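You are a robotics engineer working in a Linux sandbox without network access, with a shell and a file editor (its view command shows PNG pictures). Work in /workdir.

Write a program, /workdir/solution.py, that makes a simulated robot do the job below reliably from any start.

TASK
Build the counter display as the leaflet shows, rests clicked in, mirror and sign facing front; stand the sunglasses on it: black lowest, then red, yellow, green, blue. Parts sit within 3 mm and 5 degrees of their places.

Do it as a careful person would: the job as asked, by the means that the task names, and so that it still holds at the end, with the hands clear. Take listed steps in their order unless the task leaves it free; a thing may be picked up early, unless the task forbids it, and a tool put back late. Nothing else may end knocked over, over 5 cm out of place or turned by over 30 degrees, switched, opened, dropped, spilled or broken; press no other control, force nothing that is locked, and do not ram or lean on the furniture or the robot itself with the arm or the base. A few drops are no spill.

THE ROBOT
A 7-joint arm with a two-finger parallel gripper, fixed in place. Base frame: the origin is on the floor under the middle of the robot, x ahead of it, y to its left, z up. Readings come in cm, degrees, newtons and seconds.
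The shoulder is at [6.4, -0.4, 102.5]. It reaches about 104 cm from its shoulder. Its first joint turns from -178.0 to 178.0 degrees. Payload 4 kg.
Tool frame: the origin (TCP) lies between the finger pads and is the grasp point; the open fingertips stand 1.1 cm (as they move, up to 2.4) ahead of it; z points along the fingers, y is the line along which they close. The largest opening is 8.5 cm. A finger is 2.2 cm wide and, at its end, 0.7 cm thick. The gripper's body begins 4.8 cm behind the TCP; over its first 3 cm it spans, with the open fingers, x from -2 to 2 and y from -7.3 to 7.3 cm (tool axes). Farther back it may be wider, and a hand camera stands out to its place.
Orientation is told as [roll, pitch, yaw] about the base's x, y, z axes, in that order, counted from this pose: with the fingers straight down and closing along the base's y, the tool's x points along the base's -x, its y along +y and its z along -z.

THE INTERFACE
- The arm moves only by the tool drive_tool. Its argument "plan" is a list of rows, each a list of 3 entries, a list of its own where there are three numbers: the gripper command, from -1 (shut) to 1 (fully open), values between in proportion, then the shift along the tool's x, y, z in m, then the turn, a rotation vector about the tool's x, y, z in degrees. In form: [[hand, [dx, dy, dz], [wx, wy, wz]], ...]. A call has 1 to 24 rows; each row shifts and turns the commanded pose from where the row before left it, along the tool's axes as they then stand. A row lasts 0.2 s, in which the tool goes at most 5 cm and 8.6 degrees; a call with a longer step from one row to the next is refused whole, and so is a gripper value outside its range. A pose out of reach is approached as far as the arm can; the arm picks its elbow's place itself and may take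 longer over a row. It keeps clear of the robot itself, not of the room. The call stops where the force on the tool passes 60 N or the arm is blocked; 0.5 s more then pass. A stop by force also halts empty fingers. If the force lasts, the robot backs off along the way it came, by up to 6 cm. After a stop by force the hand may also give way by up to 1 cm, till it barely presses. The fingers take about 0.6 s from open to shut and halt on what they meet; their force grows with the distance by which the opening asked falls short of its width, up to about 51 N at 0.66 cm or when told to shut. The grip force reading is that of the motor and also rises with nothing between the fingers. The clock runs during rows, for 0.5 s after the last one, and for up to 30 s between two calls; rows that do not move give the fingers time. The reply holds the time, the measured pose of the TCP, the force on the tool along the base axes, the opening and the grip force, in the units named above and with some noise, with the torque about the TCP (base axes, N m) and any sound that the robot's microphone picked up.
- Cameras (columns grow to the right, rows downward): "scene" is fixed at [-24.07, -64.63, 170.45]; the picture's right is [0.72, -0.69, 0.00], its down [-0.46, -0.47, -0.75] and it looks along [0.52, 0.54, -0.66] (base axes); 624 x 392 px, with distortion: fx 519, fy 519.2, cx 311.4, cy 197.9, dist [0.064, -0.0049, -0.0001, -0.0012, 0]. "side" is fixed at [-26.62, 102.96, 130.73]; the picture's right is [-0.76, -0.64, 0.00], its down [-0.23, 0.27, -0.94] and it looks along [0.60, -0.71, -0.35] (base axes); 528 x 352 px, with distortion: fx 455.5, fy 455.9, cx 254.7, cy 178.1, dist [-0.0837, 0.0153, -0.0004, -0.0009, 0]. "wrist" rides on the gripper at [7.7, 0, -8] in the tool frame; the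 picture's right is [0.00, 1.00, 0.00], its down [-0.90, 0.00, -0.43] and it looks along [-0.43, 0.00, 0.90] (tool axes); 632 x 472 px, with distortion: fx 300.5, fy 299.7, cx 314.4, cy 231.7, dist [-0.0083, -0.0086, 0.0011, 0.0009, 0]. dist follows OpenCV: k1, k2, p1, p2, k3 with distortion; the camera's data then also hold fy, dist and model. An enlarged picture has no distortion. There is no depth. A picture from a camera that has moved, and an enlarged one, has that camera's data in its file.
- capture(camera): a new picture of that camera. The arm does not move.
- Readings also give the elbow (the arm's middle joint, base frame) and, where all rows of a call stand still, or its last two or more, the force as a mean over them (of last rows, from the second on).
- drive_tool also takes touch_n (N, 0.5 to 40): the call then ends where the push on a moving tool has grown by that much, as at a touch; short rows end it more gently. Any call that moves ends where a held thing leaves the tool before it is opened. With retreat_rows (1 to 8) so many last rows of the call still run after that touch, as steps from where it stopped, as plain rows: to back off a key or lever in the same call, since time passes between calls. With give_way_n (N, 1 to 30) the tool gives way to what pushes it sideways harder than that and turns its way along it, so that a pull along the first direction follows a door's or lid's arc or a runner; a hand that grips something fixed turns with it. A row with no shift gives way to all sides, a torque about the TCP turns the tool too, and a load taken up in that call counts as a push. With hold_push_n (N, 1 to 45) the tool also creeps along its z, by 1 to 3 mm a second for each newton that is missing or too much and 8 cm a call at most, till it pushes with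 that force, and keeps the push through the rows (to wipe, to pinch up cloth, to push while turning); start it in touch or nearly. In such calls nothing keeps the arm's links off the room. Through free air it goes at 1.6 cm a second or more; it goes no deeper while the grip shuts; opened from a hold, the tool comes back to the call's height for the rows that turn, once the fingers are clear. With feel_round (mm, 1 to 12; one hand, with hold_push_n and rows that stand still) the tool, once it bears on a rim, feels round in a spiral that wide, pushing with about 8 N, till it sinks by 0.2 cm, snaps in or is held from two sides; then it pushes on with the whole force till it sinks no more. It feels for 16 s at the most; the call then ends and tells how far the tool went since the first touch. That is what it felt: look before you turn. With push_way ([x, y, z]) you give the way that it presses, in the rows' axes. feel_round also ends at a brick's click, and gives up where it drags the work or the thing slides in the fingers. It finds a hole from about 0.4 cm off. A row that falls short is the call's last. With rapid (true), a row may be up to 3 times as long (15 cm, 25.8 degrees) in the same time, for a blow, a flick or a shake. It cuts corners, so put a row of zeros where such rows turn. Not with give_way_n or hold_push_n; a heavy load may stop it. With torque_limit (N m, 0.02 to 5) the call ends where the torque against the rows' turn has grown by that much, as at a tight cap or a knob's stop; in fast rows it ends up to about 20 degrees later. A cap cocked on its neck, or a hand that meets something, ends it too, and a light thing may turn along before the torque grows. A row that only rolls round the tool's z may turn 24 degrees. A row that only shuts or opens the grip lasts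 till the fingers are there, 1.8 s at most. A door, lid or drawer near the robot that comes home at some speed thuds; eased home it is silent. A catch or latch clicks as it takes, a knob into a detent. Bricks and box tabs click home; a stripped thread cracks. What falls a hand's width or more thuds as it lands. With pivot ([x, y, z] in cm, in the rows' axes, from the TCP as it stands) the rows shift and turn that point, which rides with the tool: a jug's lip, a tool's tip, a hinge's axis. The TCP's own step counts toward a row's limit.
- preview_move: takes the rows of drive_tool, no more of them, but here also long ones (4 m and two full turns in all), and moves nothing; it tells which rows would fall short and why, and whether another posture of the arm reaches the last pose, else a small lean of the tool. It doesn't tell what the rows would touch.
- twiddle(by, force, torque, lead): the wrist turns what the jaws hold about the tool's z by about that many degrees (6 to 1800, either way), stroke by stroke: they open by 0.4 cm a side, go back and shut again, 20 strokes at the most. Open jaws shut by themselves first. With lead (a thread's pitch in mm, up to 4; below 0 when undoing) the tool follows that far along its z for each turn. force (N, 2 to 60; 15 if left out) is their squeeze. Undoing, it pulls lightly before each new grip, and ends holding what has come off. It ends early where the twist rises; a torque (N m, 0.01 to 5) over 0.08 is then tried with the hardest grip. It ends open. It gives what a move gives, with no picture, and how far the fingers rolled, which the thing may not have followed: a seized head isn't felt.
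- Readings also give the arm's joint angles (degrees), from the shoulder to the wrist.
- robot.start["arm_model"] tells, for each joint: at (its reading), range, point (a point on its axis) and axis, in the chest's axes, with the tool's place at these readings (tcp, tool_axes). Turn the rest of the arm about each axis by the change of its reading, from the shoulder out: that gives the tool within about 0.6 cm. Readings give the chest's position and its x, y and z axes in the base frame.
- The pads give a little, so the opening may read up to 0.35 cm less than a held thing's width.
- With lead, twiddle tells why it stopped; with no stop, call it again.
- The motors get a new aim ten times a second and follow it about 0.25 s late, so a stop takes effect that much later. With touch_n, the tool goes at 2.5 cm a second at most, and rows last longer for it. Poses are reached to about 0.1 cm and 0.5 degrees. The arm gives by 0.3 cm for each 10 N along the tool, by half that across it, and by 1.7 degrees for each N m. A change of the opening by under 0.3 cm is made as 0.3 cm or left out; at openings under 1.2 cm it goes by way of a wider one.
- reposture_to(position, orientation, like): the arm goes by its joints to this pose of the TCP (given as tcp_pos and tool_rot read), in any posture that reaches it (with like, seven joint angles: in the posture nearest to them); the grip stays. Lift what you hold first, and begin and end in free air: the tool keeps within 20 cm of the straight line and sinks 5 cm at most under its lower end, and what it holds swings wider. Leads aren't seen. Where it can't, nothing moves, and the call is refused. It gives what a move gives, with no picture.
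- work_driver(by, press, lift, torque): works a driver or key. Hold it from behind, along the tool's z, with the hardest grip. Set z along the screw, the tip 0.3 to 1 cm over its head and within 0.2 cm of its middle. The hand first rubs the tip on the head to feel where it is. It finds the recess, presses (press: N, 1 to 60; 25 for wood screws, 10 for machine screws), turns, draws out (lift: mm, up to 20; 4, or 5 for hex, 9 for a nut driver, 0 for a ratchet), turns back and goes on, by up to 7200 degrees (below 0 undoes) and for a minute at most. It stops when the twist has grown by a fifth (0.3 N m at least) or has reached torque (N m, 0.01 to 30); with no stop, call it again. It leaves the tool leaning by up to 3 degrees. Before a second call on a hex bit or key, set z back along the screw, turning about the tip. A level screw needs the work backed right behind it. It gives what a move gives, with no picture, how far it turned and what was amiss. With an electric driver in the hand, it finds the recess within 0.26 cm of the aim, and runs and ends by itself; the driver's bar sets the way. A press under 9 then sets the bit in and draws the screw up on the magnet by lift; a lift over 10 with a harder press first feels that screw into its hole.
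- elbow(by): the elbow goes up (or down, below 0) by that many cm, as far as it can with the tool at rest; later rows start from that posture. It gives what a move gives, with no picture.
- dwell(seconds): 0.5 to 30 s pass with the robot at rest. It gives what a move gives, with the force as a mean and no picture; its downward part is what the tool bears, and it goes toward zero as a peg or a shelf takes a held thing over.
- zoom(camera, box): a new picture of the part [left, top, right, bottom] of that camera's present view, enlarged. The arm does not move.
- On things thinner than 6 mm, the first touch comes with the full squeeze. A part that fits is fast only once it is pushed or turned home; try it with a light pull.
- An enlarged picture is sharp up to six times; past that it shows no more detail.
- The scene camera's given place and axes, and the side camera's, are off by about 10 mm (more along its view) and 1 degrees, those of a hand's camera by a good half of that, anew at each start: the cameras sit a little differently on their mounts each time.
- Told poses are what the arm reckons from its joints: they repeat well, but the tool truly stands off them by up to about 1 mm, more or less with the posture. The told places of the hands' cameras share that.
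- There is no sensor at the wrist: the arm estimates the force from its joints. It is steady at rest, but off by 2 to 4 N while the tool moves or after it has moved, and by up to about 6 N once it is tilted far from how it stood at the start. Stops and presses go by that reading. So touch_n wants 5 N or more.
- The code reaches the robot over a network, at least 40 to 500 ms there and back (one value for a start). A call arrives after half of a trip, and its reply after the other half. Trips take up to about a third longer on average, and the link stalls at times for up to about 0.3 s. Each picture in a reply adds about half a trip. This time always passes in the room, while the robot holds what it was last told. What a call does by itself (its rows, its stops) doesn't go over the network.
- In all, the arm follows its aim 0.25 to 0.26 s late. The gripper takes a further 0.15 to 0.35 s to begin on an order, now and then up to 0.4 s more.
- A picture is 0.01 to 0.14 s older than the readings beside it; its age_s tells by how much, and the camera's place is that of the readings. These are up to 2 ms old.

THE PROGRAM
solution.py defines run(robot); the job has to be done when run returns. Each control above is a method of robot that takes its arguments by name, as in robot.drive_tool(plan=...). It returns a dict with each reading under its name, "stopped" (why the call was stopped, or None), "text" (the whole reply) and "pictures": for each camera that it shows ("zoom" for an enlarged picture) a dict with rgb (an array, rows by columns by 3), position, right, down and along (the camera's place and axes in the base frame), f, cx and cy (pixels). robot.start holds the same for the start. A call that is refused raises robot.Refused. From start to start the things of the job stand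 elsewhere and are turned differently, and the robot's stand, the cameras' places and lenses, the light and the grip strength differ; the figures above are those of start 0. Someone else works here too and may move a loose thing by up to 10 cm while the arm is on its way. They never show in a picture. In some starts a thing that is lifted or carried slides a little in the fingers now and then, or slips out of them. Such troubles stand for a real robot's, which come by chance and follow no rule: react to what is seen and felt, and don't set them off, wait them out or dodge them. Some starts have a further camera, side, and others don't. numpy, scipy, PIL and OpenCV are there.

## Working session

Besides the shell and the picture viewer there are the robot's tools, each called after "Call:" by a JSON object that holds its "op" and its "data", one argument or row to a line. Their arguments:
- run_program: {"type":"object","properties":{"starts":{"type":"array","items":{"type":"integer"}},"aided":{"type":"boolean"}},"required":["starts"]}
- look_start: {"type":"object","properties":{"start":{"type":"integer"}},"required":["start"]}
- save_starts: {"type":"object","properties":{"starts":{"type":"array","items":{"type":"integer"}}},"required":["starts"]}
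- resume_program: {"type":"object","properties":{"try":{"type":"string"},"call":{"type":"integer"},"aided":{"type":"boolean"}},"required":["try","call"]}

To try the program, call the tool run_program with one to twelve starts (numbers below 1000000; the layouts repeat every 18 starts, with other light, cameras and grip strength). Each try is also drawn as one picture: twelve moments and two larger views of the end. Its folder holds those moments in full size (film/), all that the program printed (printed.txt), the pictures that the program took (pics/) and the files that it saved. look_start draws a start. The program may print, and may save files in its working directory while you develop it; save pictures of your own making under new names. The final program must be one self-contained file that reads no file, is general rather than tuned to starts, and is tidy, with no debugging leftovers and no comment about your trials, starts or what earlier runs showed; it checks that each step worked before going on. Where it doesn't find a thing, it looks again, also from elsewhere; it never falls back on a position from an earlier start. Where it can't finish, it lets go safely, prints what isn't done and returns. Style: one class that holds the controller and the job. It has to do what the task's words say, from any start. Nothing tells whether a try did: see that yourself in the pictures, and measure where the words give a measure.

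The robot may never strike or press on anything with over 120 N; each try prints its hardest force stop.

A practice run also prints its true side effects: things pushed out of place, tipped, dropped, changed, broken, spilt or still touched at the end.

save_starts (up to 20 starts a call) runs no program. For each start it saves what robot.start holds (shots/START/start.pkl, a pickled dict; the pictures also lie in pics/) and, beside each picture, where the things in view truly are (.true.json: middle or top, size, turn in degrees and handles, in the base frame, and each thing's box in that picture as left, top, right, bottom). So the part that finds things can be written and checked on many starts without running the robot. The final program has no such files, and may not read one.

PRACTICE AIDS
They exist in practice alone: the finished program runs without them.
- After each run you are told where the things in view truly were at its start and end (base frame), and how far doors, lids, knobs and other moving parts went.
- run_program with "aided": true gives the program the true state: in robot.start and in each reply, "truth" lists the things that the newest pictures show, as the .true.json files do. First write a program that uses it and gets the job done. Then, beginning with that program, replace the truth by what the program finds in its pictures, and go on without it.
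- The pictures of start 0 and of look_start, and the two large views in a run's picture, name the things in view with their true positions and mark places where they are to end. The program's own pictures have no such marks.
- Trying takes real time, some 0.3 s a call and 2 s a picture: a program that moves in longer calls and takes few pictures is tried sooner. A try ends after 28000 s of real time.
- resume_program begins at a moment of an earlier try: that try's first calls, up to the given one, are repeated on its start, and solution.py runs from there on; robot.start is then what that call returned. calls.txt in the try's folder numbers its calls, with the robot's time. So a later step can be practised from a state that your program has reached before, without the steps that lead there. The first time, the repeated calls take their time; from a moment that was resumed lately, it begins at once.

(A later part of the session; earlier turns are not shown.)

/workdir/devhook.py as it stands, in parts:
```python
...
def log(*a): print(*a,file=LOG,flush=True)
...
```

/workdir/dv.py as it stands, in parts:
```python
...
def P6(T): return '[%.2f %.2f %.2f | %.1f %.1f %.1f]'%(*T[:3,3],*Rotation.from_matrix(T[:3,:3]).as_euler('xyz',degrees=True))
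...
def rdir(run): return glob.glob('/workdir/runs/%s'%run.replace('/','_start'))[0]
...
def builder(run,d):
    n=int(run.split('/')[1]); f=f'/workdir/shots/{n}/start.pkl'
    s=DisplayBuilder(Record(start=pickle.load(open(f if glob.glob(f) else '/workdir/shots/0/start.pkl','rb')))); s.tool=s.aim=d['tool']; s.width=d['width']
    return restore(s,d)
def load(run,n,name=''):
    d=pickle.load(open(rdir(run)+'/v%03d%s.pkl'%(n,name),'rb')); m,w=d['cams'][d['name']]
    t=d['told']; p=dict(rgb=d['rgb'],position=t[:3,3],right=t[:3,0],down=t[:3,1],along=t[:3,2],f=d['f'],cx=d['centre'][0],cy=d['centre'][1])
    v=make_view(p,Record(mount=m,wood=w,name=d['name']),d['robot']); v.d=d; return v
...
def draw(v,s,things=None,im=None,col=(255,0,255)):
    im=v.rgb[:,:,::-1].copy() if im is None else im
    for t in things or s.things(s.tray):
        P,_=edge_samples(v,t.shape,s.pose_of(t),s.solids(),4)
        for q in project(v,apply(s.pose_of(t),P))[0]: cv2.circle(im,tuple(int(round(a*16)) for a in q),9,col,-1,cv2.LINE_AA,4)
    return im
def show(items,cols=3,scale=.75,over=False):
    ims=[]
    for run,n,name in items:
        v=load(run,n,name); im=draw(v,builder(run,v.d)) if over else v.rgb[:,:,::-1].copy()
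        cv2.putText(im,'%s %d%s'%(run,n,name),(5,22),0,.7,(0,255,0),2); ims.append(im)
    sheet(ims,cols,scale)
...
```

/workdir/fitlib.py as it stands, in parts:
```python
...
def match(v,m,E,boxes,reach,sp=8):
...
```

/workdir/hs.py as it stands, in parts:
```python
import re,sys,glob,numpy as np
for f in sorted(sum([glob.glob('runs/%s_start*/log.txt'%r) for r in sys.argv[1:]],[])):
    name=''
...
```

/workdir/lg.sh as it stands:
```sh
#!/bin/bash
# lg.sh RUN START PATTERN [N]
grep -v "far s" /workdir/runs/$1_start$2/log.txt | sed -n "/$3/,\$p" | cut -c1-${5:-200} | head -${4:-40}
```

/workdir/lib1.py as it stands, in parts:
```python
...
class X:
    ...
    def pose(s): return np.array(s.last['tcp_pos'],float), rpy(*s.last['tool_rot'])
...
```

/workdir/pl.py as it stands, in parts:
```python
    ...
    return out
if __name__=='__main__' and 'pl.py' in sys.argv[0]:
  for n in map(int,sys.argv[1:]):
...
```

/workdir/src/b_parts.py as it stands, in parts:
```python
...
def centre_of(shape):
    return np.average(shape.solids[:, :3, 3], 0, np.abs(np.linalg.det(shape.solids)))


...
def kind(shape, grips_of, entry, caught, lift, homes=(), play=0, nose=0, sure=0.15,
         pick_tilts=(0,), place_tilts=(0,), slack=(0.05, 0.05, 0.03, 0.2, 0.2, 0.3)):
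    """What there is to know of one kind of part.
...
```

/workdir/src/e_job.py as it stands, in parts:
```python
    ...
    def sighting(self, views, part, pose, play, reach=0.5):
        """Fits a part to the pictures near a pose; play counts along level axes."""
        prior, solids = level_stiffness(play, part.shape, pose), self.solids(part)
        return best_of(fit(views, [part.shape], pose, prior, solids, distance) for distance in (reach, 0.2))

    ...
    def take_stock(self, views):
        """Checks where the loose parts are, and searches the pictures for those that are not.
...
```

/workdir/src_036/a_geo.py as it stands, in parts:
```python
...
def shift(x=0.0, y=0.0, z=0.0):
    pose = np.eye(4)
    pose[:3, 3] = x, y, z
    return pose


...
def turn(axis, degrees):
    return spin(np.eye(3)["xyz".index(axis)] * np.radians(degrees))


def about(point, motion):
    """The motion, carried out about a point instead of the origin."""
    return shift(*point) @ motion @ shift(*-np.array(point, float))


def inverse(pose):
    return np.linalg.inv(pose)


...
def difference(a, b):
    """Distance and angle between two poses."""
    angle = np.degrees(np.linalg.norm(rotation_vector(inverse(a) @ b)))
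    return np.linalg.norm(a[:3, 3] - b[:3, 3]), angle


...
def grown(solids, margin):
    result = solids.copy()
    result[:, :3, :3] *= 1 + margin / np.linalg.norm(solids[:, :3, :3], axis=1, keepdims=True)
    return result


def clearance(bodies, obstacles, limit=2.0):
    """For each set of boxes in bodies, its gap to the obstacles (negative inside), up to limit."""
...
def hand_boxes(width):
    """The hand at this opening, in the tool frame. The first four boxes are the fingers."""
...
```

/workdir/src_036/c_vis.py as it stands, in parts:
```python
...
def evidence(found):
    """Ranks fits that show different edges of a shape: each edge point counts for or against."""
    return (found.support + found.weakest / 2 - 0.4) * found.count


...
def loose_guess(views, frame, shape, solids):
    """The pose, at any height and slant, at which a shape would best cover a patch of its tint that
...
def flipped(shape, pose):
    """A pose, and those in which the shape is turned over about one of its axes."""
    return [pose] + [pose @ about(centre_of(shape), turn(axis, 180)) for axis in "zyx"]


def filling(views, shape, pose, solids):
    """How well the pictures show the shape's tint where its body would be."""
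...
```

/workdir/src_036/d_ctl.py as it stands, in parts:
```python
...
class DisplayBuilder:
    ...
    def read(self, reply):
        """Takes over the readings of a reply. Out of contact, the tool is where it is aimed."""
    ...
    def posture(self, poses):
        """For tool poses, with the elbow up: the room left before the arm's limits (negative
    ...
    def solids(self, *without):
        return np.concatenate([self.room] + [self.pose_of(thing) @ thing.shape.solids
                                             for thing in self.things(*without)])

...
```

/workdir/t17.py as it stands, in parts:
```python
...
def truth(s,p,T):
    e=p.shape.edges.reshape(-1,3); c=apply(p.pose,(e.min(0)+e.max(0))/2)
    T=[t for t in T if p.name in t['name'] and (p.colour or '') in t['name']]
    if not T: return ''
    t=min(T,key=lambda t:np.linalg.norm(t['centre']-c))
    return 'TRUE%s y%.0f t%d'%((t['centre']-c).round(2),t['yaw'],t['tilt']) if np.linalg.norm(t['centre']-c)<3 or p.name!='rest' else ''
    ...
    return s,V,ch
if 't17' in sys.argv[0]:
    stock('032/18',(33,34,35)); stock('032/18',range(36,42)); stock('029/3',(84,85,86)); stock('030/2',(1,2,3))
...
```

View /workdir/v/a.png

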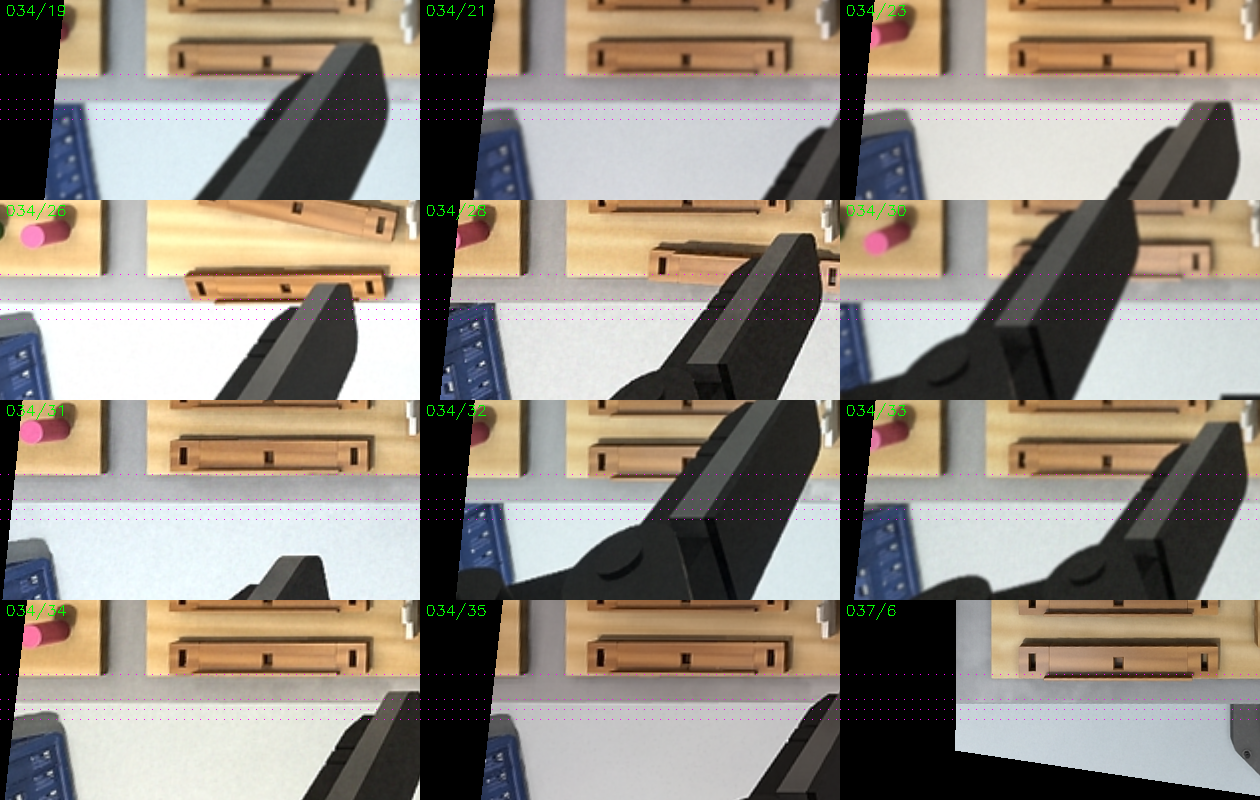

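```bash
cd /workdir
cat > t20.py <<'EOF'
from dv import *
def last_state(run,t):
    fs=sorted(glob.glob(rdir(run)+'/s_*.pkl'),key=lambda f:int(f.split('s_')[-1][:-4])); f=[f for f in fs if int(f.split('s_')[-1][:-4])>=t][0]
    return builder(run,pickle.load(open(f,'rb')))
def why(s,p,n=8):
    ob=s.solids(p); R=[]
    for g in p.kind.grips:
        T=p.pose@g.entry
        if T[2,2]>0: continue
        P=np.array([T,T@shift(0,0,-2)]); B=P[:,None]@hand_boxes(g.width+g.spread)
        R.append((min(clearance(B[:,:4],ob).min()-.03,clearance(B[:,4:],ob).min()-.15),clearance(B[:,:4],ob).min(),clearance(B[:,4:],ob).min(),s.posture(P)[0].min(),g.width,g.contact,T[:3,2]))
    for r in sorted(R,key=lambda r:-r[0])[:n]: print('  fing %.2f body %.2f room %.1f w %.1f'%r[1:5],*r[5:])
if 't20' in sys.argv[0]:
    s=last_state('037/3',600); p=[p for p in s.parts if p.name=='rest' and p.place is None][0]; print(P6(inverse(s.tray.pose)@p.pose)); why(s,p)
EOF
python3 t20.py;  ./lg.sh 037 6 "DROP" 200 190 | grep -Ev '^   v[0-9]|^   disp' | head -50
```

```text
[-11.58 -31.46 1.00 | 90.0 -25.1 -39.1]
  fing -0.31 body 1.40 room 3.3 w 0.3 [ 0.85 -0.26  3.25] [ 0.6   0.16 -0.78]
  fing -0.31 body 1.40 room 3.3 w 0.3 [ 0.85 -0.26  3.25] [ 0.6   0.16 -0.78]
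  fing 0.12 body -0.64 room 0.4 w 0.3 [ 0.85 -0.3   3.4 ] [ 0.33 -0.27 -0.91]
  fing 0.12 body -0.64 room 0.4 w 0.3 [ 0.85 -0.3   3.4 ] [ 0.33 -0.27 -0.91]
  fing -1.47 body -1.43 room -17.5 w 2.8 [0.38 0.   0.7 ] [-0.84  0.35 -0.41]
  fing -1.47 body -1.43 room -17.5 w 2.8 [0.38 0.   0.7 ] [-0.84  0.35 -0.41]
  fing -1.47 body -1.57 room -17.5 w 2.8 [0.38 0.   1.4 ] [-0.84  0.35 -0.41]
  fing -1.47 body -1.57 room -17.5 w 2.8 [0.38 0.   1.4 ] [-0.84  0.35 -0.41]
DROP c33 side 0 row 1 of 4 [0.90 8.19 3.81 | 0.0 0.1 -0.1] w 0.0
  stock not side False 0.15/0.12 621 [-0.13 0.02 -0.01 | -0.1 -0.0 -1.2] 
STOCK True 3 v11
  stock side  [0.59 12.32 1.91 | 90.0 -0.1 -0.3] TRUE[ 0.03  0.14 -0.01] y-127 t90
MOVE t114 c42 side 0 from [0.59 12.32 1.91 | 90.0 -0.1 -0.3] grip 6.8 [ 9.6   0.08 12.6 ] dir [ 0.   -0.97 -0.26] cam [ 0.  0. -1.] tilts 0 0 cost 13.7 stage [1.00 13.70 0.10 | 0.0 0.0 180.0
   seen side True 0.79/0.72 304 [0.01 0.05 -0.06 | -0.0 -0.1 -0.1] TRUE[ 0.03  0.08 -0.07] y-127 t90
   seen side True 0.81/0.73 229 [0.01 0.01 0.02 | -0.0 0.0 0.0] TRUE[ 0.02  0.1  -0.08] y-127 t90
   picked True w 6.78 F [-0.3 -1.5 -2.1]
   ! t147.7 [51.69, 34.35, 91.33] [-1.6, -3.0, 2.1] w 5.44 ['stopped in row 10: the held thing left the tool; the commanded pose is now ']
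   held False 0.12/0.08 0.12/0.08 489 HUNT 0.14/0.10 [0.00 -0.00 0.00 | -0.0 0.0 -0.0] TRUE[ 2.29  0.28 -3.35] y90 t34
   held False 0.12/0.09 0.13/0.09 482 HUNT 0.15/0.10 [0.00 -0.00 0.00 | -0.0 0.0 -0.0] TRUE[ 2.17  0.29 -3.35] y91 t34
   held False 0.11/0.08 0.13/0.08 488 HUNT 0.15/0.10 [0.00 -0.00 0.00 | -0.0 0.0 -0.0] TRUE[ 2.24  0.27 -3.3 ] y90 t35
   held False 0.12/0.08 0.12/0.08 490 HUNT 0.14/0.11 [0.00 -0.00 0.00 | -0.0 0.0 -0.0] TRUE[ 2.24  0.26 -3.31] y91 t34
   held False 0.12/0.08 0.13/0.09 478 HUNT 0.15/0.10 [0.00 -0.00 0.00 | -0.0 0.0 -0.0] TRUE[ 2.23  0.25 -3.39] y90 t35
   held False 0.11/0.08 0.13/0.09 497 HUNT 0.15/0.10 [0.00 -0.00 0.00 | -0.0 0.0 -0.0] TRUE[ 2.27  0.18 -3.36] y90 t34
   held False 0.12/0.09 0.13/0.09 490 HUNT 0.15/0.10 [0.00 -0.00 0.00 | -0.0 0.0 -0.0] TRUE[ 2.26  0.18 -3.39] y90 t34
   held False 0.13/0.06 0.17/0.09 577 HUNT 0.17/0.10 [0.00 -0.00 0.00 | -0.0 0.0 -0.0] TRUE[-2.53  3.67  0.63] y-92 t59
   held False 0.09/0.05 0.13/0.05 599 HUNT 0.21/0.14 [0.00 -0.00 0.00 | -0.0 0.0 -0.0] TRUE[-2.59  4.02  1.49] y-91 t66
   held False 0.10/0.05 0.13/0.06 589 HUNT 0.22/0.12 [0.00 -0.00 0.00 | -0.0 0.0 -0.0] TRUE[-2.58  4.08  1.52] y-91 t66
   held False 0.13/0.05 0.16/0.07 591 HUNT 0.17/0.09 [0.00 -0.00 0.00 | -0.0 0.0 -0.0] TRUE[-2.47  4.01  1.53] y-91 t66
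   held False 0.11/0.06 0.14/0.06 597 HUNT 0.22/0.14 [0.00 -0.00 0.00 | -0.0 0.0 -0.0] TRUE[-2.52  4.    1.54] y-91 t66
   held False 0.11/0.06 0.14/0.06 589 HUNT 0.20/0.14 [0.00 -0.00 0.00 | -0.0 0.0 -0.0] TRUE[-2.5   3.99  1.5 ] y-91 t66
   held False 0.14/0.06 0.18/0.07 587 HUNT 0.18/0.09 [0.00 -0.00 0.00 | -0.0 0.0 -0.0] TRUE[-2.49  3.99  1.41] y-90 t66
   held False 0.11/0.05 0.14/0.07 597 HUNT 0.22/0.14 [0.00 -0.00 0.00 | -0.0 0.0 -0.0] TRUE[-2.56  3.98  1.41] y-91 t66
   held False 0.11/0.06 0.13/0.05 593 HUNT 0.23/0.14 [0.00 -0.00 0.00 | -0.0 0.0 -0.0] TRUE[-2.52  3.92  1.33] y-91 t66
  stock not side False 0.11/0.05 847 [0.45 0.02 -0.17 | 0.0 0.1 -0.1] TRUE[-2.58  3.2  -0.08] y-109 t90
  stock not side False 0.11/0.06 825 [0.07 -0.03 -0.00 | -0.0 0.1 -0.6] 
STOCK True 3 v32
  stock side  [-2.27 15.35 1.93 | 89.9 0.0 1.0] TRUE[ 0.07  0.2  -0.04] y-109 t90
MOVE t292 c141 side 0 from [-2.27 15.35 1.93 | 89.9 0.0 1.0] grip 6.8 [ 9.6   0.08 12.6 ] dir [ 0.   -0.97 -0.26] cam [-0. -0.  1.] tilts 0 0 cost 13.4 stage [1.00 13.70 0.10 | 0.0 0.0 180.0
   seen side True 0.80/0.67 425 [0.03 0.03 -0.05 | -0.2 -0.0 -0.0] TRUE[ 0.04  0.15 -0.1 ] y-109 t90
   seen side True 0.79/0.61 381 [-0.00 0.00 0.01 | 0.1 -0.0 0.0] TRUE[ 0.05  0.16 -0.08] y-109 t90
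   picked True w 6.78 F [-0.8 -1.  -2.1]
   held True 0.60/0.49 0.61/0.42 671  [0.05 -0.05 -0.19 | 0.2 -0.2 0.4] TRUE[-0.03  0.06  0.01] y90 t1
   held True 0.63/0.47 0.61/0.40 708  [0.06 0.08 -0.08 | 0.2 -0.2 -0.1] TRUE[-0.03  0.06 -0.01] y90 t0
   lowered left -0.00 F [ 0.2 -1.2  5.8] lat [ 0.03 -0.05]
  stock not side False 0.12/0.05 887 [-0.07 -0.18 -0.00 | 0.2 0.2 -0.7] TRUE[ 0.95 -8.94 -7.5 ] y62 t90
  stock not side False 0.12/0.08 840 [-0.13 -0.07 -0.03 | -0.1 0.2 0.4] 
STOCK True 3 v39
  stock side  [1.71 13.84 1.91 | -89.8 0.0 -178.5] TRUE[ 0.02  0.21 -0.05] y62 t90
MOVE t355 c170 side 0 from [1.71 13.84 1.91 | -89.8 0.0 -178.5] grip 6.8 [ 9.6  -0.32 12.6 ] dir [ 0.    0.88 -0.47] cam [-0. -0. -1.] tilts 0 0 cost 14.3 stage [-0.20 13.70 0.10 | 0.0 0.0 -
   seen side True 0.77/0.71 413 [-0.02 0.08 -0.04 | 0.5 0.0 0.2] TRUE[-0.    0.18 -0.05] y62 t90
   seen side True 0.76/0.74 280 [-0.01 -0.08 -0.00 | -0.3 -0.1 -0.1] TRUE[-0.03  0.17 -0.08] y62 t90
   picked True w 6.78 F [-0.5 -2.4 -2.2]
   held True 0.59/0.57 0.60/0.54 670  [0.05 0.08 -0.08 | 0.2 -0.4 -0.2] TRUE[-0.04  0.08  0.02] y-90 t0
   held True 0.63/0.56 0.64/0.55 679  [-0.00 -0.14 -0.00 | -0.5 0.0 0.3] TRUE[-0.08  0.17  0.02] y-90 t1
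   lowered left -0.11 F [-1.5 -1.3  7. ] lat [0.37 0.06]
  stock not side False 0.15/0.13 761 [0.13 0.07 -0.03 | 0.0 -0.0 -0.0] TRUE[ 0.05  7.26 -7.7 ] y-89 t88
  stock not shelf False 0.55/0.24 379 [-0.43 0.33 0.00 | 0.0 -0.1 -179.6] TRUE[-0.46  1.46 -0.08] y-89 t0
  stock not shelf False 0.41/0.20 376 [-0.12 0.26 0.03 | -0.1 0.0 -2.6] TRUE[-0.46  1.34 -0.08] y-90 t0
```

```bash
cd /workdir && ./lg.sh 037 6 "MOVE t292" 22 150 | grep -E "^   v|lower|\!"; sed -n 150,166p runs/037_start6/moves.txt | cut -c1-170; python3 - <<'EOF'
from dv import *
show([('037/6',35,''),('037/6',36,''),('037/6',36,'scene'),('037/6',36,'side'),('037/6',37,''),('037/6',38,'')],3,.7,True)
EOF
```

```text
   v33 t310 c144 q [ 29  59  37  58 -48  74 -80] w 7.68
   v34 t315 c147 q [ 30  64  37  59 -51  70 -79] w 7.68
   v35 t329 c152 q [  3  53  -4 104 -88  72 156] w 6.78
   v36 t333 c156 q [  3  54  -3 104 -89  72 158] w 6.78
   lowered left -0.00 F [ 0.2 -1.2  5.8] lat [ 0.03 -0.05]
   v37 t349 c166 q [ 27  34  22  81 -38  63  97] w 7.71
   v38 t352 c168 q [ 84  26  52 111  -7  24  54] w 7.71
   v39 t355 c170 q [ 54  58  36  29 -10 100  57] w 7.71
   v40 t369 c172 q [  8  40   2 100 -41  46 116] w 7.71
   v41 t373 c174 q [  9  45  -1 100 -44  38 118] w 7.71
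256 drive_ 2 t623.4 [59.71, 34.38, 86.76] [51.9, 85.8, -39.1] F [-1.9, -3.3, -1.2] w 1.6 
257 drive_ 3 t624.8 [59.3, 33.68, 87.21] [-1.0, 86.7, -92.6] F [-1.5, -2.7, -1.6] w 1.6 
258 drive_ 2 t626.0 [59.09, 33.86, 87.88] [-0.8, 86.7, -92.5] F [-1.2, -2.5, -1.1] w 1.6 
262 drive_ 3 t629.2 [59.15, 33.84, 86.37] [8.8, 87.0, -82.3] F [-0.3, -3.0, -0.2] w 1.6 
266 drive_ 2 touch_n t632.1 [59.17, 33.87, 86.35] [13.9, 87.1, -77.6] F [-0.5, -3.1, -0.6] w 1.6 
267 drive_ 2 t633.3 [59.09, 33.9, 86.47] [7.7, 87.5, -83.8] F [-0.6, -3.6, -0.9] w 1.6 
268 drive_ 2 t634.5 [59.03, 33.96, 86.52] [12.6, 87.6, -78.6] F [-0.7, -3.8, -1.4] w 1.6 
269 drive_ 9 touch_n t636.4 [59.36, 34.07, 86.67] [38.2, 87.3, -52.8] F [-2.3, -4.1, -0.1] w 1.6 stopped in row 6: the arm was blocked (hand on som
270 drive_ 4 hold_push_n feel_round push_way t638.4 [59.07, 34.71, 87.15] [71.2, 86.9, -18.9] F [-6.9, -3.1, 1.7] w 1.6 stopped in row 4: the arm was blocked (hand on som
271 drive_ 3 t639.9 [59.04, 34.88, 87.28] [79.9, 86.1, -10.1] F [-1.8, -3.3, -0.9] w 1.6 
272 drive_ 3 t641.3 [59.89, 33.59, 86.5] [27.4, 87.1, -64.5] F [-1.2, -3.5, -0.5] w 1.6 
273 drive_ 2 t642.4 [59.61, 33.61, 86.28] [16.4, 87.1, -75.5] F [-1.2, -3.4, 0.0] w 1.6 stopped in row 2: the arm was blocked (hand on som
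274 drive_ 4 t644.0 [59.71, 33.65, 87.81] [18.1, 87.2, -73.9] F [-0.5, -2.7, -1.7] w 1.6 
275 drive_ 2 t645.2 [59.2, 33.83, 87.94] [10.3, 87.1, -81.1] F [-0.3, -3.6, -0.3] w 0.0 stopped in row 2: the held thing left the tool; th
276 drive_ 2 t647.0 [59.2, 33.82, 87.94] [9.6, 87.1, -81.8] F [-0.3, -3.7, -0.4] w 3.01 
277 drive_ 4 t648.5 [59.18, 33.84, 93.01] [10.1, 87.1, -81.4] F [-1.3, -2.3, 0.4] w 3.01 
278 drive_ 12 t651.8 [60.8, 23.63, 96.32] [5.2, 22.0, -89.8] F [-2.8, -1.2, 0.9] w 3.01 grep: warning: stray \ before !
```

View /workdir/v/a.png

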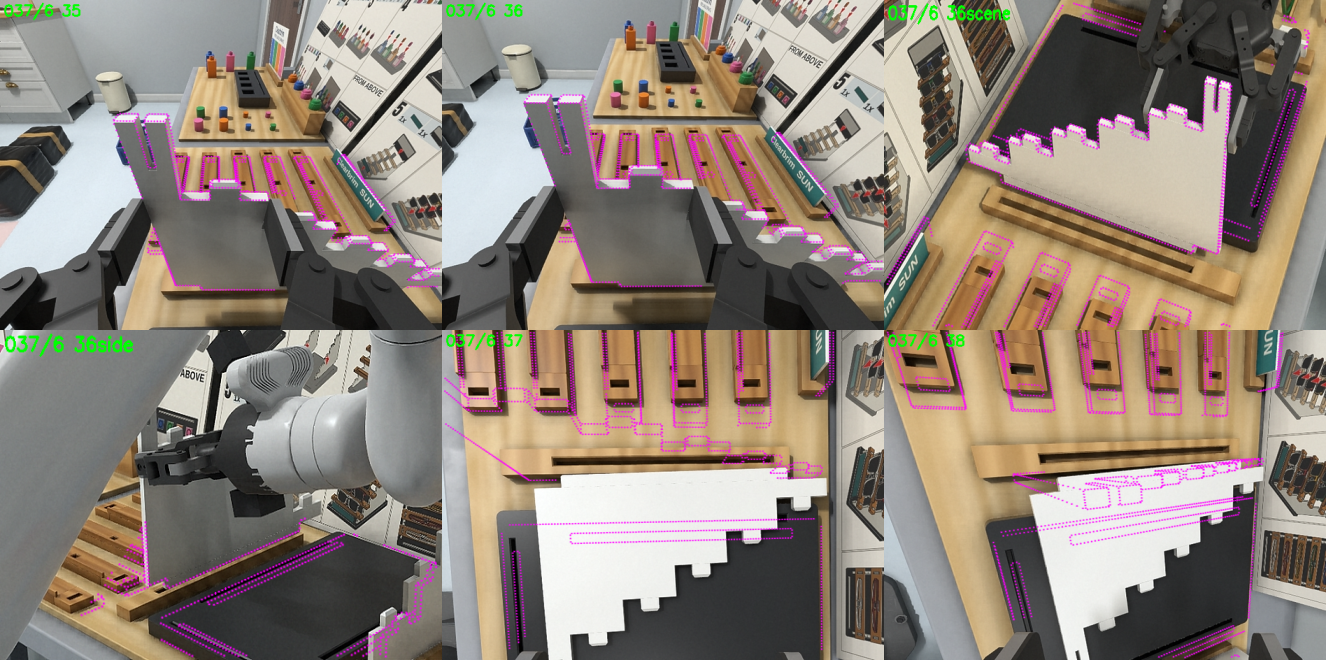

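```bash
cd /workdir
cat > t21.py <<'EOF'
exec(open('/workdir/t17.py').read().split("if 't17'")[0])
import re,multiprocessing as mp
def cases(runs):
    out=[]
    for run in runs:
        armed=None
        for l in open(rdir(run)+'/log.txt'):
            m=re.match(r'DROP c\d+ (\w+)',l)
            if m: armed=m.group(1)
            m=re.match(r'STOCK \w+ (\d+) v(\d+)',l)
            if m and armed: out.append((run,int(m.group(2)),int(m.group(1)),armed)); armed=None
    return out
def one(c):
    run,n,k,name=c; V=[load(run,i) for i in range(n-k+1,n+1)]; s=builder(run,V[-1].d)
    for v in V: v.camera=s.wrist; v.pose=v.told@s.wrist.mount
    for p in s.parts:
        if p.place is None and p.pose is not None and p.name!=name and p.name in('sign','mirror') and difference(p.pose,s.tray.pose@p.kind.homes[0])[0]>1: p.pose=None
    s.parts=[p for p in s.parts if p.pose is not None or p.name==name]
    lost=[p for p in s.parts if p.pose is None]; t=time.time(); s.take_stock(V); o=''
    for p in lost:
        if p.pose is None: o+=' none'; continue
        q=inverse(s.tray.pose)@p.pose; f=s.sighting(V,p,p.pose,(.1,.1,.1,1,1,1),.2)
        o+=' %s t%.0f %.2f/%.2f %s'%(q[:3,3].round(1),np.degrees(np.arccos(q[2,2])),f.support,f.weakest,truth(s,p,sum([v.d['truth'] for v in V],[])))
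        cv2.imwrite('v/c_%s_%d.png'%(run.replace('/','_'),n),np.hstack([draw(v,s,[p]) for v in V[:3]]))
    return '%s %d %s %.0fs%s'%(run,n,name,time.time()-t,o)
if __name__=='__main__':
    C=cases(open('/workdir/dropruns.txt').read().split())+[('032/18',35,3,'shelf'),('029/3',86,3,'glasses'),('037/6',32,3,'side')]
    if sys.argv[1:]: C=[c for c in C if c[3] in sys.argv[1:] or '%s:%d'%c[:2] in sys.argv[1:]]
    with mp.Pool(2) as P:
        for r in P.imap(one,sorted(C,key=lambda c:c[3])): print(r,flush=True)
EOF
echo 037/0 037/3 037/6 037/12 > dropruns.txt; export OMP_NUM_THREADS=1 OPENBLAS_NUM_THREADS=1; time python3 t21.py
```

```text
037/0 175 glasses 1s [-15.2 -25.3   0.1] t5 0.56/0.32 TRUE[-0.36 -0.46  0.44] y-90 t7
037/0 183 glasses 29s none
037/3 103 glasses 13s [-13.2 -15.3   1.1] t76 0.66/0.59 TRUE[-0.08  0.01  0.17] y-119 t76
037/3 165 glasses 25s none
037/12 123 glasses 16s [  2.7 -25.2   0.1] t4 0.53/0.24 TRUE[-0.25 -0.49 -0.01] y-91 t4
037/12 131 glasses 4s [-15.2 -25.3  -0. ] t4 0.48/0.37 TRUE[ 5.59  8.39 -0.76] y-160 t90
029/3 86 glasses 15s [  9.3 -25.3   1.2] t96 0.59/0.51 TRUE[-0.02  0.01 -0.23] y-95 t100
037/0 158 mirror 5s [ 7.7 -0.   1.8] t90 0.78/0.59 TRUE[9.54 2.07 9.16] y-180 t90
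037/3 89 mirror 27s [ 28.5 -28.7  -0.7] t91 0.72/0.63 TRUE[0.04 0.01 0.02] y-95 t90
037/12 115 mirror 14s [ 14.6 -28.5   0.2] t0 0.80/0.63 TRUE[-0.05 -0.1  -0.07] y-90 t0
037/0 116 rest 11s [ -2.5 -37.3   2.4] t108 0.72/0.64 
037/0 136 rest 3s [-2.1 29.   1. ] t90 0.79/0.71 
037/3 53 rest 4s [-11.6 -31.5   1. ] t90 0.67/0.51 TRUE[-0.07 -0.03  0.06] y-38 t90
037/12 72 rest 15s [-7.5 -9.4  1.8] t116 0.57/0.44 TRUE[-1.17 -0.66  0.75] y-56 t59
037/0 32 shelf 5s [-7.7 11.2 -0. ] t0 0.62/0.43 TRUE[-2.21  0.09  3.22] y-90 t20
037/0 96 shelf 4s [ 2.6 25.3 -0. ] t0 0.75/0.69 TRUE[-0.09 -0.15 -0.1 ] y-92 t0
037/3 19 shelf 7s [-9.6 28.   0.1] t0 0.80/0.75 TRUE[ 0.01  0.08 -0.08] y-90 t0
037/3 44 shelf 6s [ 6.3 28.   0. ] t0 0.74/0.65 TRUE[-0.08  0.01 -0.04] y-91 t0
037/12 43 shelf 7s [-3.4 27.9  0.1] t0 0.76/0.74 TRUE[-0.03 -0.1  -0.08] y-90 t0
037/12 63 shelf 6s [ 5.6 28.   0.1] t0 0.78/0.75 TRUE[-0.04 -0.13 -0.08] y-90 t0
032/18 35 shelf 18s [1.4 1.1 6. ] t27 0.69/0.67 TRUE[-0.08  0.03 -0.07] y-79 t27
037/0 11 side 10s [ 0.1 12.3  1.9] t90 0.75/0.70 TRUE[-0.1   0.03 -0.11] y-126 t90
037/6 11 side 10s [ 0.6 12.3  1.9] t90 0.79/0.75 TRUE[ 0.03  0.14 -0.01] y-127 t90
037/12 15 side 9s [  0.7 -12.2   1.9] t90 0.76/0.70 TRUE[-0.01 -0.16 -0.03] y25 t90
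037/6 32 side 11s
037/0 145 sign 2s [-1.2 40.2  0.1] t90 0.63/0.21 TRUE[ -2.95 -25.8    4.71] y-86 t30
037/3 79 sign 4s [13.5 27.8  0.3] t90 0.78/0.67 TRUE[-0.09  0.06  0.47] y-89 t106
037/12 101 sign 2s [-5.2 17.5  0.2] t90 0.66/0.40 TRUE[-0.16 -0.07  0.81] y-82 t89
real	2m23.450s
user	3m52.740s
sys	0m3.131s
```

```bash
cd /workdir && python3 - <<'EOF'
from dv import *
show([('037/0',181,''),('037/0',182,''),('037/0',183,''),('037/3',163,''),('037/3',164,''),('037/3',165,''),('037/0',30,''),('037/0',31,''),('037/0',32,'')],3,.68)
for run,n in (('037/0',183),('037/3',165)):
    print([(t['name'],np.round(t['centre']-load(run,n).d['tray'][:3,3],1),t['yaw'],t['tilt']) for t in load(run,n).d['truth'] if 'glasses' in t['name']])
EOF
```

```text
[('black display sunglasses', array([-10.1,  -0.3,   6.5]), -90.0, 4), ('red display sunglasses', array([-5.3, -0.2,  9.3]), -89.0, 4), ('yellow display sunglasses', array([ 2. , -4.9, 12. ]), -88.0, 16), ('green display sunglasses', array([ -9.1, -25.3,   2.4]), -90.0, 6), ('blue display sunglasses', array([ -3.1, -25.3,   2.4]), -90.0, 6)]
[('black display sunglasses', array([-10.1,  -0. ,   6.6]), -91.0, 3), ('red display sunglasses', array([ 18.8, -37.9,   0.3]), 89.0, 82), ('yellow display sunglasses', array([  7.2, -25.1,   1.1]), -87.0, 102), ('green display sunglasses', array([ -0.3, -17.4,   1.5]), 103.0, 88), ('blue display sunglasses', array([ -3.1, -25.1,   2.5]), -90.0, 6)]
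```

View /workdir/v/a.png

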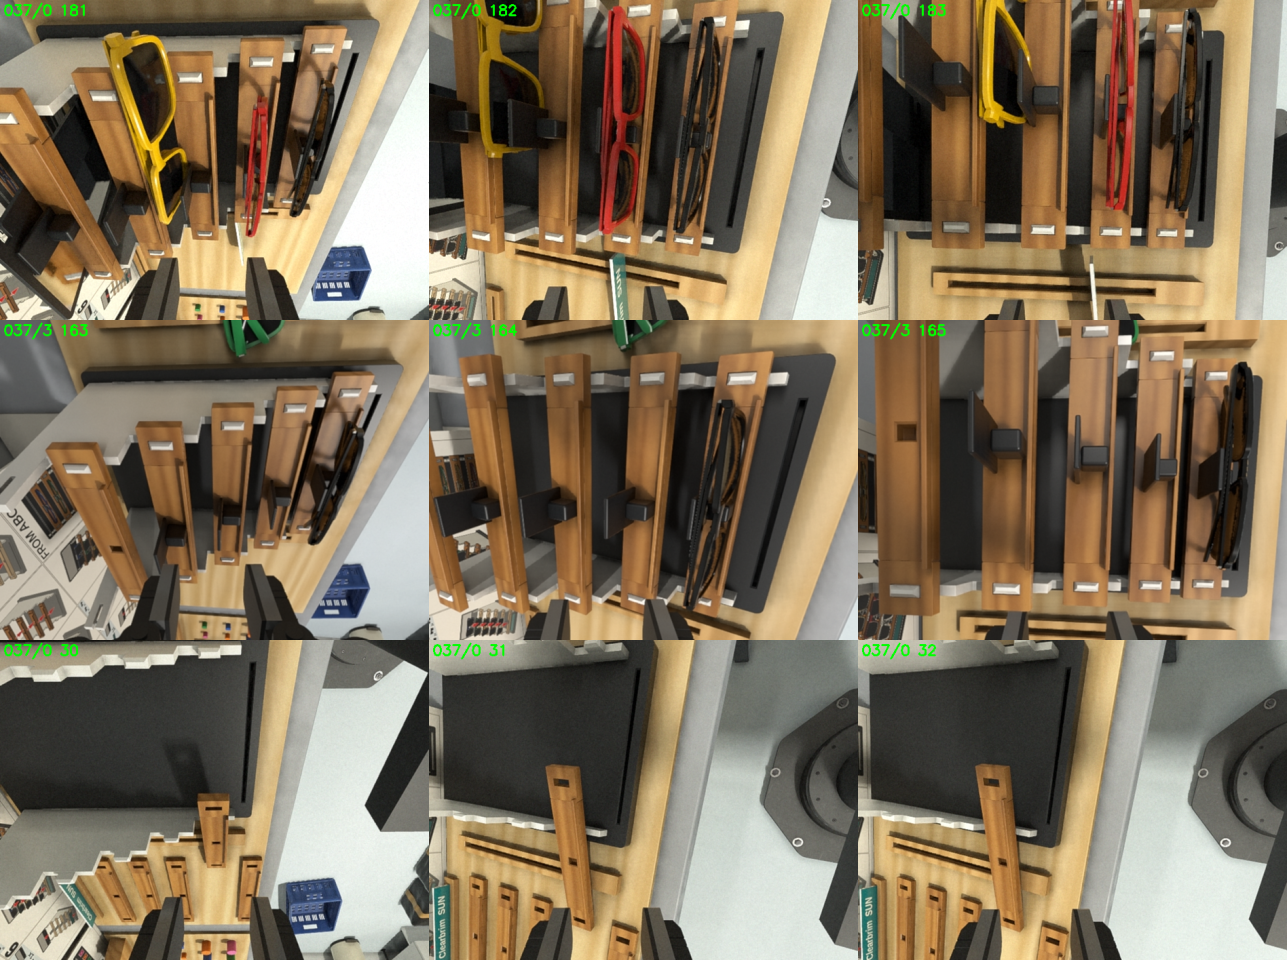

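```bash
cd /workdir && cat > t22.py <<'EOF'
exec(open('/workdir/t21.py').read().split("if __name__")[0])
def prep(run,n,name,k=3):
    V=[load(run,i) for i in range(n-k+1,n+1)]; s=builder(run,V[-1].d)
    for v in V: v.camera=s.wrist; v.pose=v.told@s.wrist.mount
    for p in s.parts:
        if p.place is None and p.pose is not None and p.name!=name and p.name in('sign','mirror') and difference(p.pose,s.tray.pose@p.kind.homes[0])[0]>1: p.pose=None
    return s,V,[p for p in s.parts if p.pose is None and p.name==name][-1]
def tell(s,V,p,f,tag=''):
    p.pose=f.pose; q=inverse(s.tray.pose)@f.pose; tr=truth(s,p,sum([v.d['truth'] for v in V],[])); p.pose=None
    print('  ',tag,q[:3,3].round(1),'t%.0f'%np.degrees(np.arccos(q[2,2])),'%.2f/%.2f %d ev %.0f fill %.2f gap %.2f'%(f.support,f.weakest,f.count,evidence(f),filling(V,p.shape,f.pose,s.solids(s.tray)[len(s.room):]),clearance((f.pose@p.shape.solids)[None],s.solids())[0]),tr)
def dbg(c):
    s,V,p=prep(*c); shape=p.shape; tried=np.zeros((0,4,4)); print(c)
    for r in range(3):
        t=time.time(); g=loose_guess(V,s.tray.pose,shape,np.concatenate([s.solids(),tried])); t1=time.time()
        tried=np.concatenate([tried,grown(g@shape.solids,.5)])
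        tell(s,V,p,Record(pose=g,support=0,weakest=0,count=0),'guess')
        F=[s.sighting(V,p,pose@about(centre_of(shape),turn('y',roll)),(.6,.6,.6,6,6,6),.8) for pose in flipped(shape,g) for roll in (0,-25,25)]
        tell(s,V,p,max(F,key=evidence),'  fit %.0f+%.0fs'%(t1-t,time.time()-t1))
if __name__=='__main__':
    for c in (('037/0',183,'glasses'),('037/0',158,'mirror'),('037/12',72,'rest'),('037/0',32,'shelf'),('037/0',145,'sign'),('037/3',79,'sign'),('037/12',101,'sign')): dbg(c)
EOF
python3 t22.py
```

```text
('037/0', 183, 'glasses')
   guess [ 9.3 -0.8  3. ] t69 0.00/0.00 0 ev -0 fill 0.88 gap -1.12 TRUE[-6.84 -6.14  7.86] y-88 t16
     fit 4+2s [8.1 3.5 5.8] t134 0.11/0.08 158 ev -40 fill 0.85 gap -1.95 TRUE[-6.94 -6.98  7.97] y-88 t16
   guess [ 7.3 -4.1  5.3] t62 0.00/0.00 0 ev -0 fill 0.81 gap -2.54 TRUE[-5.84  1.18  5.34] y-88 t16
     fit 4+2s [ 8.4 -8.7  8.1] t120 0.13/0.08 164 ev -37 fill 0.67 gap -2.31 TRUE[-6.18  1.92  5.21] y-88 t16
   guess [9.4 1.1 6. ] t86 0.00/0.00 0 ev -0 fill 0.90 gap 0.96 TRUE[-6.58 -8.17  5.54] y-88 t16
     fit 4+2s [9.  0.8 7.2] t109 0.08/0.06 211 ev -62 fill 0.88 gap 0.47 TRUE[-6.78 -7.83  5.76] y-88 t16
('037/0', 158, 'mirror')
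   guess [16.2 -6.3  0.8] t52 0.00/0.00 0 ev -0 fill 0.64 gap -4.87 TRUE[-6.03  4.33  6.77] y-180 t90
     fit 3+1s [14.3 -6.   1.8] t65 0.09/0.04 169 ev -50 fill 0.65 gap -3.89 TRUE[-5.93  4.43  6.83] y-180 t90
   guess [12.3  2.1  3.9] t72 0.00/0.00 0 ev -0 fill 0.71 gap -5.06 TRUE[-1.91  4.95  5.34] y-180 t90
     fit 3+2s [12.2  1.   2. ] t47 0.10/0.03 231 ev -64 fill 0.62 gap -4.66 TRUE[-1.91  4.79  5.21] y-180 t90
   guess [ 8.5 -6.9  8.3] t104 0.00/0.00 0 ev -0 fill 0.81 gap -2.59 TRUE[0.79 4.23 3.98] y-180 t90
     fit 4+2s [13.5  1.4  3.5] t53 0.08/0.05 194 ev -57 fill 0.93 gap -2.98 TRUE[0.93 4.15 4.1 ] y-180 t90
('037/12', 72, 'rest')
   guess [-8.5 -9.8  2.7] t116 0.00/0.00 0 ev -0 fill 0.95 gap -0.26 TRUE[-0.16 -0.43 -0.1 ] y-56 t59
     fit 4+1s [-7.5 -9.4  1.8] t115 0.58/0.45 181 ev 73 fill 0.90 gap -0.20 TRUE[-1.18 -0.64  0.77] y-56 t59
   guess [-10.7 -11.7   2.5] t114 0.00/0.00 0 ev -0 fill 0.89 gap -0.55 TRUE[ 0.26 -0.84  0.03] y-56 t59
     fit 4+1s [-10.6 -11.4   2.4] t137 0.31/0.26 168 ev 7 fill 0.91 gap -1.69 TRUE[-0.   -0.59  0.69] y-56 t59
   guess [-3.1 -6.2  8.1] t82 0.00/0.00 0 ev -0 fill 0.98 gap -0.19 
     fit 4+1s [-2.3 -3.6  8. ] t96 0.41/0.19 165 ev 17 fill 1.00 gap -0.62 
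('037/0', 32, 'shelf')
   guess [-9.4 11.7  2.7] t29 0.00/0.00 0 ev -0 fill 0.88 gap -1.00 TRUE[-0.23 -0.62  0.63] y-90 t20
     fit 3+2s [-9.7 11.   3.2] t20 0.74/0.59 489 ev 314 fill 0.95 gap -0.12 TRUE[-0.18 -0.06  0.06] y-90 t20
   guess [-9.6 11.   3.6] t31 0.00/0.00 0 ev -0 fill 0.92 gap -0.17 TRUE[-0.01  0.06 -0.29] y-90 t20
     fit 4+2s [-9.8 11.   3.3] t21 0.77/0.70 489 ev 350 fill 0.95 gap -0.13 TRUE[-0.11 -0.06 -0.06] y-90 t20
   guess [-10.2  11.3   4.5] t66 0.00/0.00 0 ev -0 fill 0.81 gap 0.18 TRUE[ 0.94 -0.1  -0.9 ] y-90 t20
     fit 5+2s [-10.2  11.2   4.2] t44 0.55/0.30 490 ev 145 fill 0.86 gap 0.08 TRUE[ 0.75 -0.08 -0.74] y-90 t20
('037/0', 145, 'sign')
   guess [-3.8 16.6  6.5] t152 0.00/0.00 0 ev -0 fill 0.96 gap -0.49 TRUE[-0.28  0.35 -0.16] y-86 t30
     fit 4+1s [-4.2 17.1  6.4] t150 0.82/0.78 342 ev 279 fill 0.99 gap -0.02 TRUE[-0.09 -0.12 -0.1 ] y-86 t30
   guess [14.8 45.6  5.3] t98 0.00/0.00 0 ev -0 fill 0.75 gap -1.21 TRUE[-20.58 -28.85  -0.2 ] y-86 t30
     fit 4+0s [14.8 45.   5.3] t100 0.36/0.28 38 ev 4 fill 0.75 gap -1.24 TRUE[-20.64 -28.93  -0.2 ] y-86 t30
   guess [-18.6  44.   -0.7] t15 0.00/0.00 0 ev -0 fill 0.81 gap -0.20 TRUE[ 14.61 -28.18   3.92] y-86 t30
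     fit 3+0s [-19.2  44.1   3. ] t165 0.45/0.40 39 ev 10 fill 0.78 gap -0.25 TRUE[ 14.81 -28.4    3.49] y-86 t30
('037/3', 79, 'sign')
   guess [10.2 27.5 -0.1] t72 0.00/0.00 0 ev -0 fill 1.00 gap -0.75 TRUE[-0.05  0.13  0.31] y-89 t106
     fit 3+1s [10.2 27.7  0.3] t73 0.88/0.87 425 ev 388 fill 1.00 gap 0.07 TRUE[-0.04  0.06 -0.01] y-89 t106
   guess [13.5 28.1  1.2] t107 0.00/0.00 0 ev -0 fill 1.00 gap -0.55 TRUE[-0.11 -0.14  0.09] y-89 t106
     fit 3+1s [10.2 27.7  0.3] t73 0.88/0.87 425 ev 388 fill 1.00 gap 0.07 TRUE[-0.04  0.06 -0.01] y-89 t106
   guess [13.4 28.1  1.4] t108 0.00/0.00 0 ev -0 fill 1.00 gap -0.37 TRUE[-0.06 -0.13 -0.14] y-89 t106
     fit 3+1s [13.4 27.8  1.3] t107 0.88/0.87 425 ev 388 fill 1.00 gap 0.06 TRUE[-0.04  0.06 -0.01] y-89 t106
('037/12', 101, 'sign')
   guess [-8.6 16.8  0.3] t76 0.00/0.00 0 ev -0 fill 1.00 gap -0.80 TRUE[-0.06 -0.06  0.33] y-82 t89
     fit 3+1s [-8.7 17.   1.2] t91 0.83/0.79 279 ev 232 fill 1.00 gap 0.08 TRUE[ 0.   -0.09 -0.12] y-82 t89
   guess [-11.2   3.5   1.2] t81 0.00/0.00 0 ev -0 fill 1.00 gap -0.71 TRUE[ 5.82 13.6  -0.41] y-82 t89
     fit 4+1s [-11.1   3.3   1.4] t85 0.79/0.66 246 ev 177 fill 1.00 gap -0.39 TRUE[ 5.79 13.81 -0.53] y-82 t89
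   guess [-11.1   3.4   1.3] t73 0.00/0.00 0 ev -0 fill 0.91 gap -0.52 TRUE[ 5.74 13.77 -0.77] y-82 t89
     fit 4+1s [-11.1   3.3   1.2] t81 0.78/0.63 228 ev 157 fill 1.00 gap -0.61 TRUE[ 5.8  13.81 -0.43] y-82 t89
```

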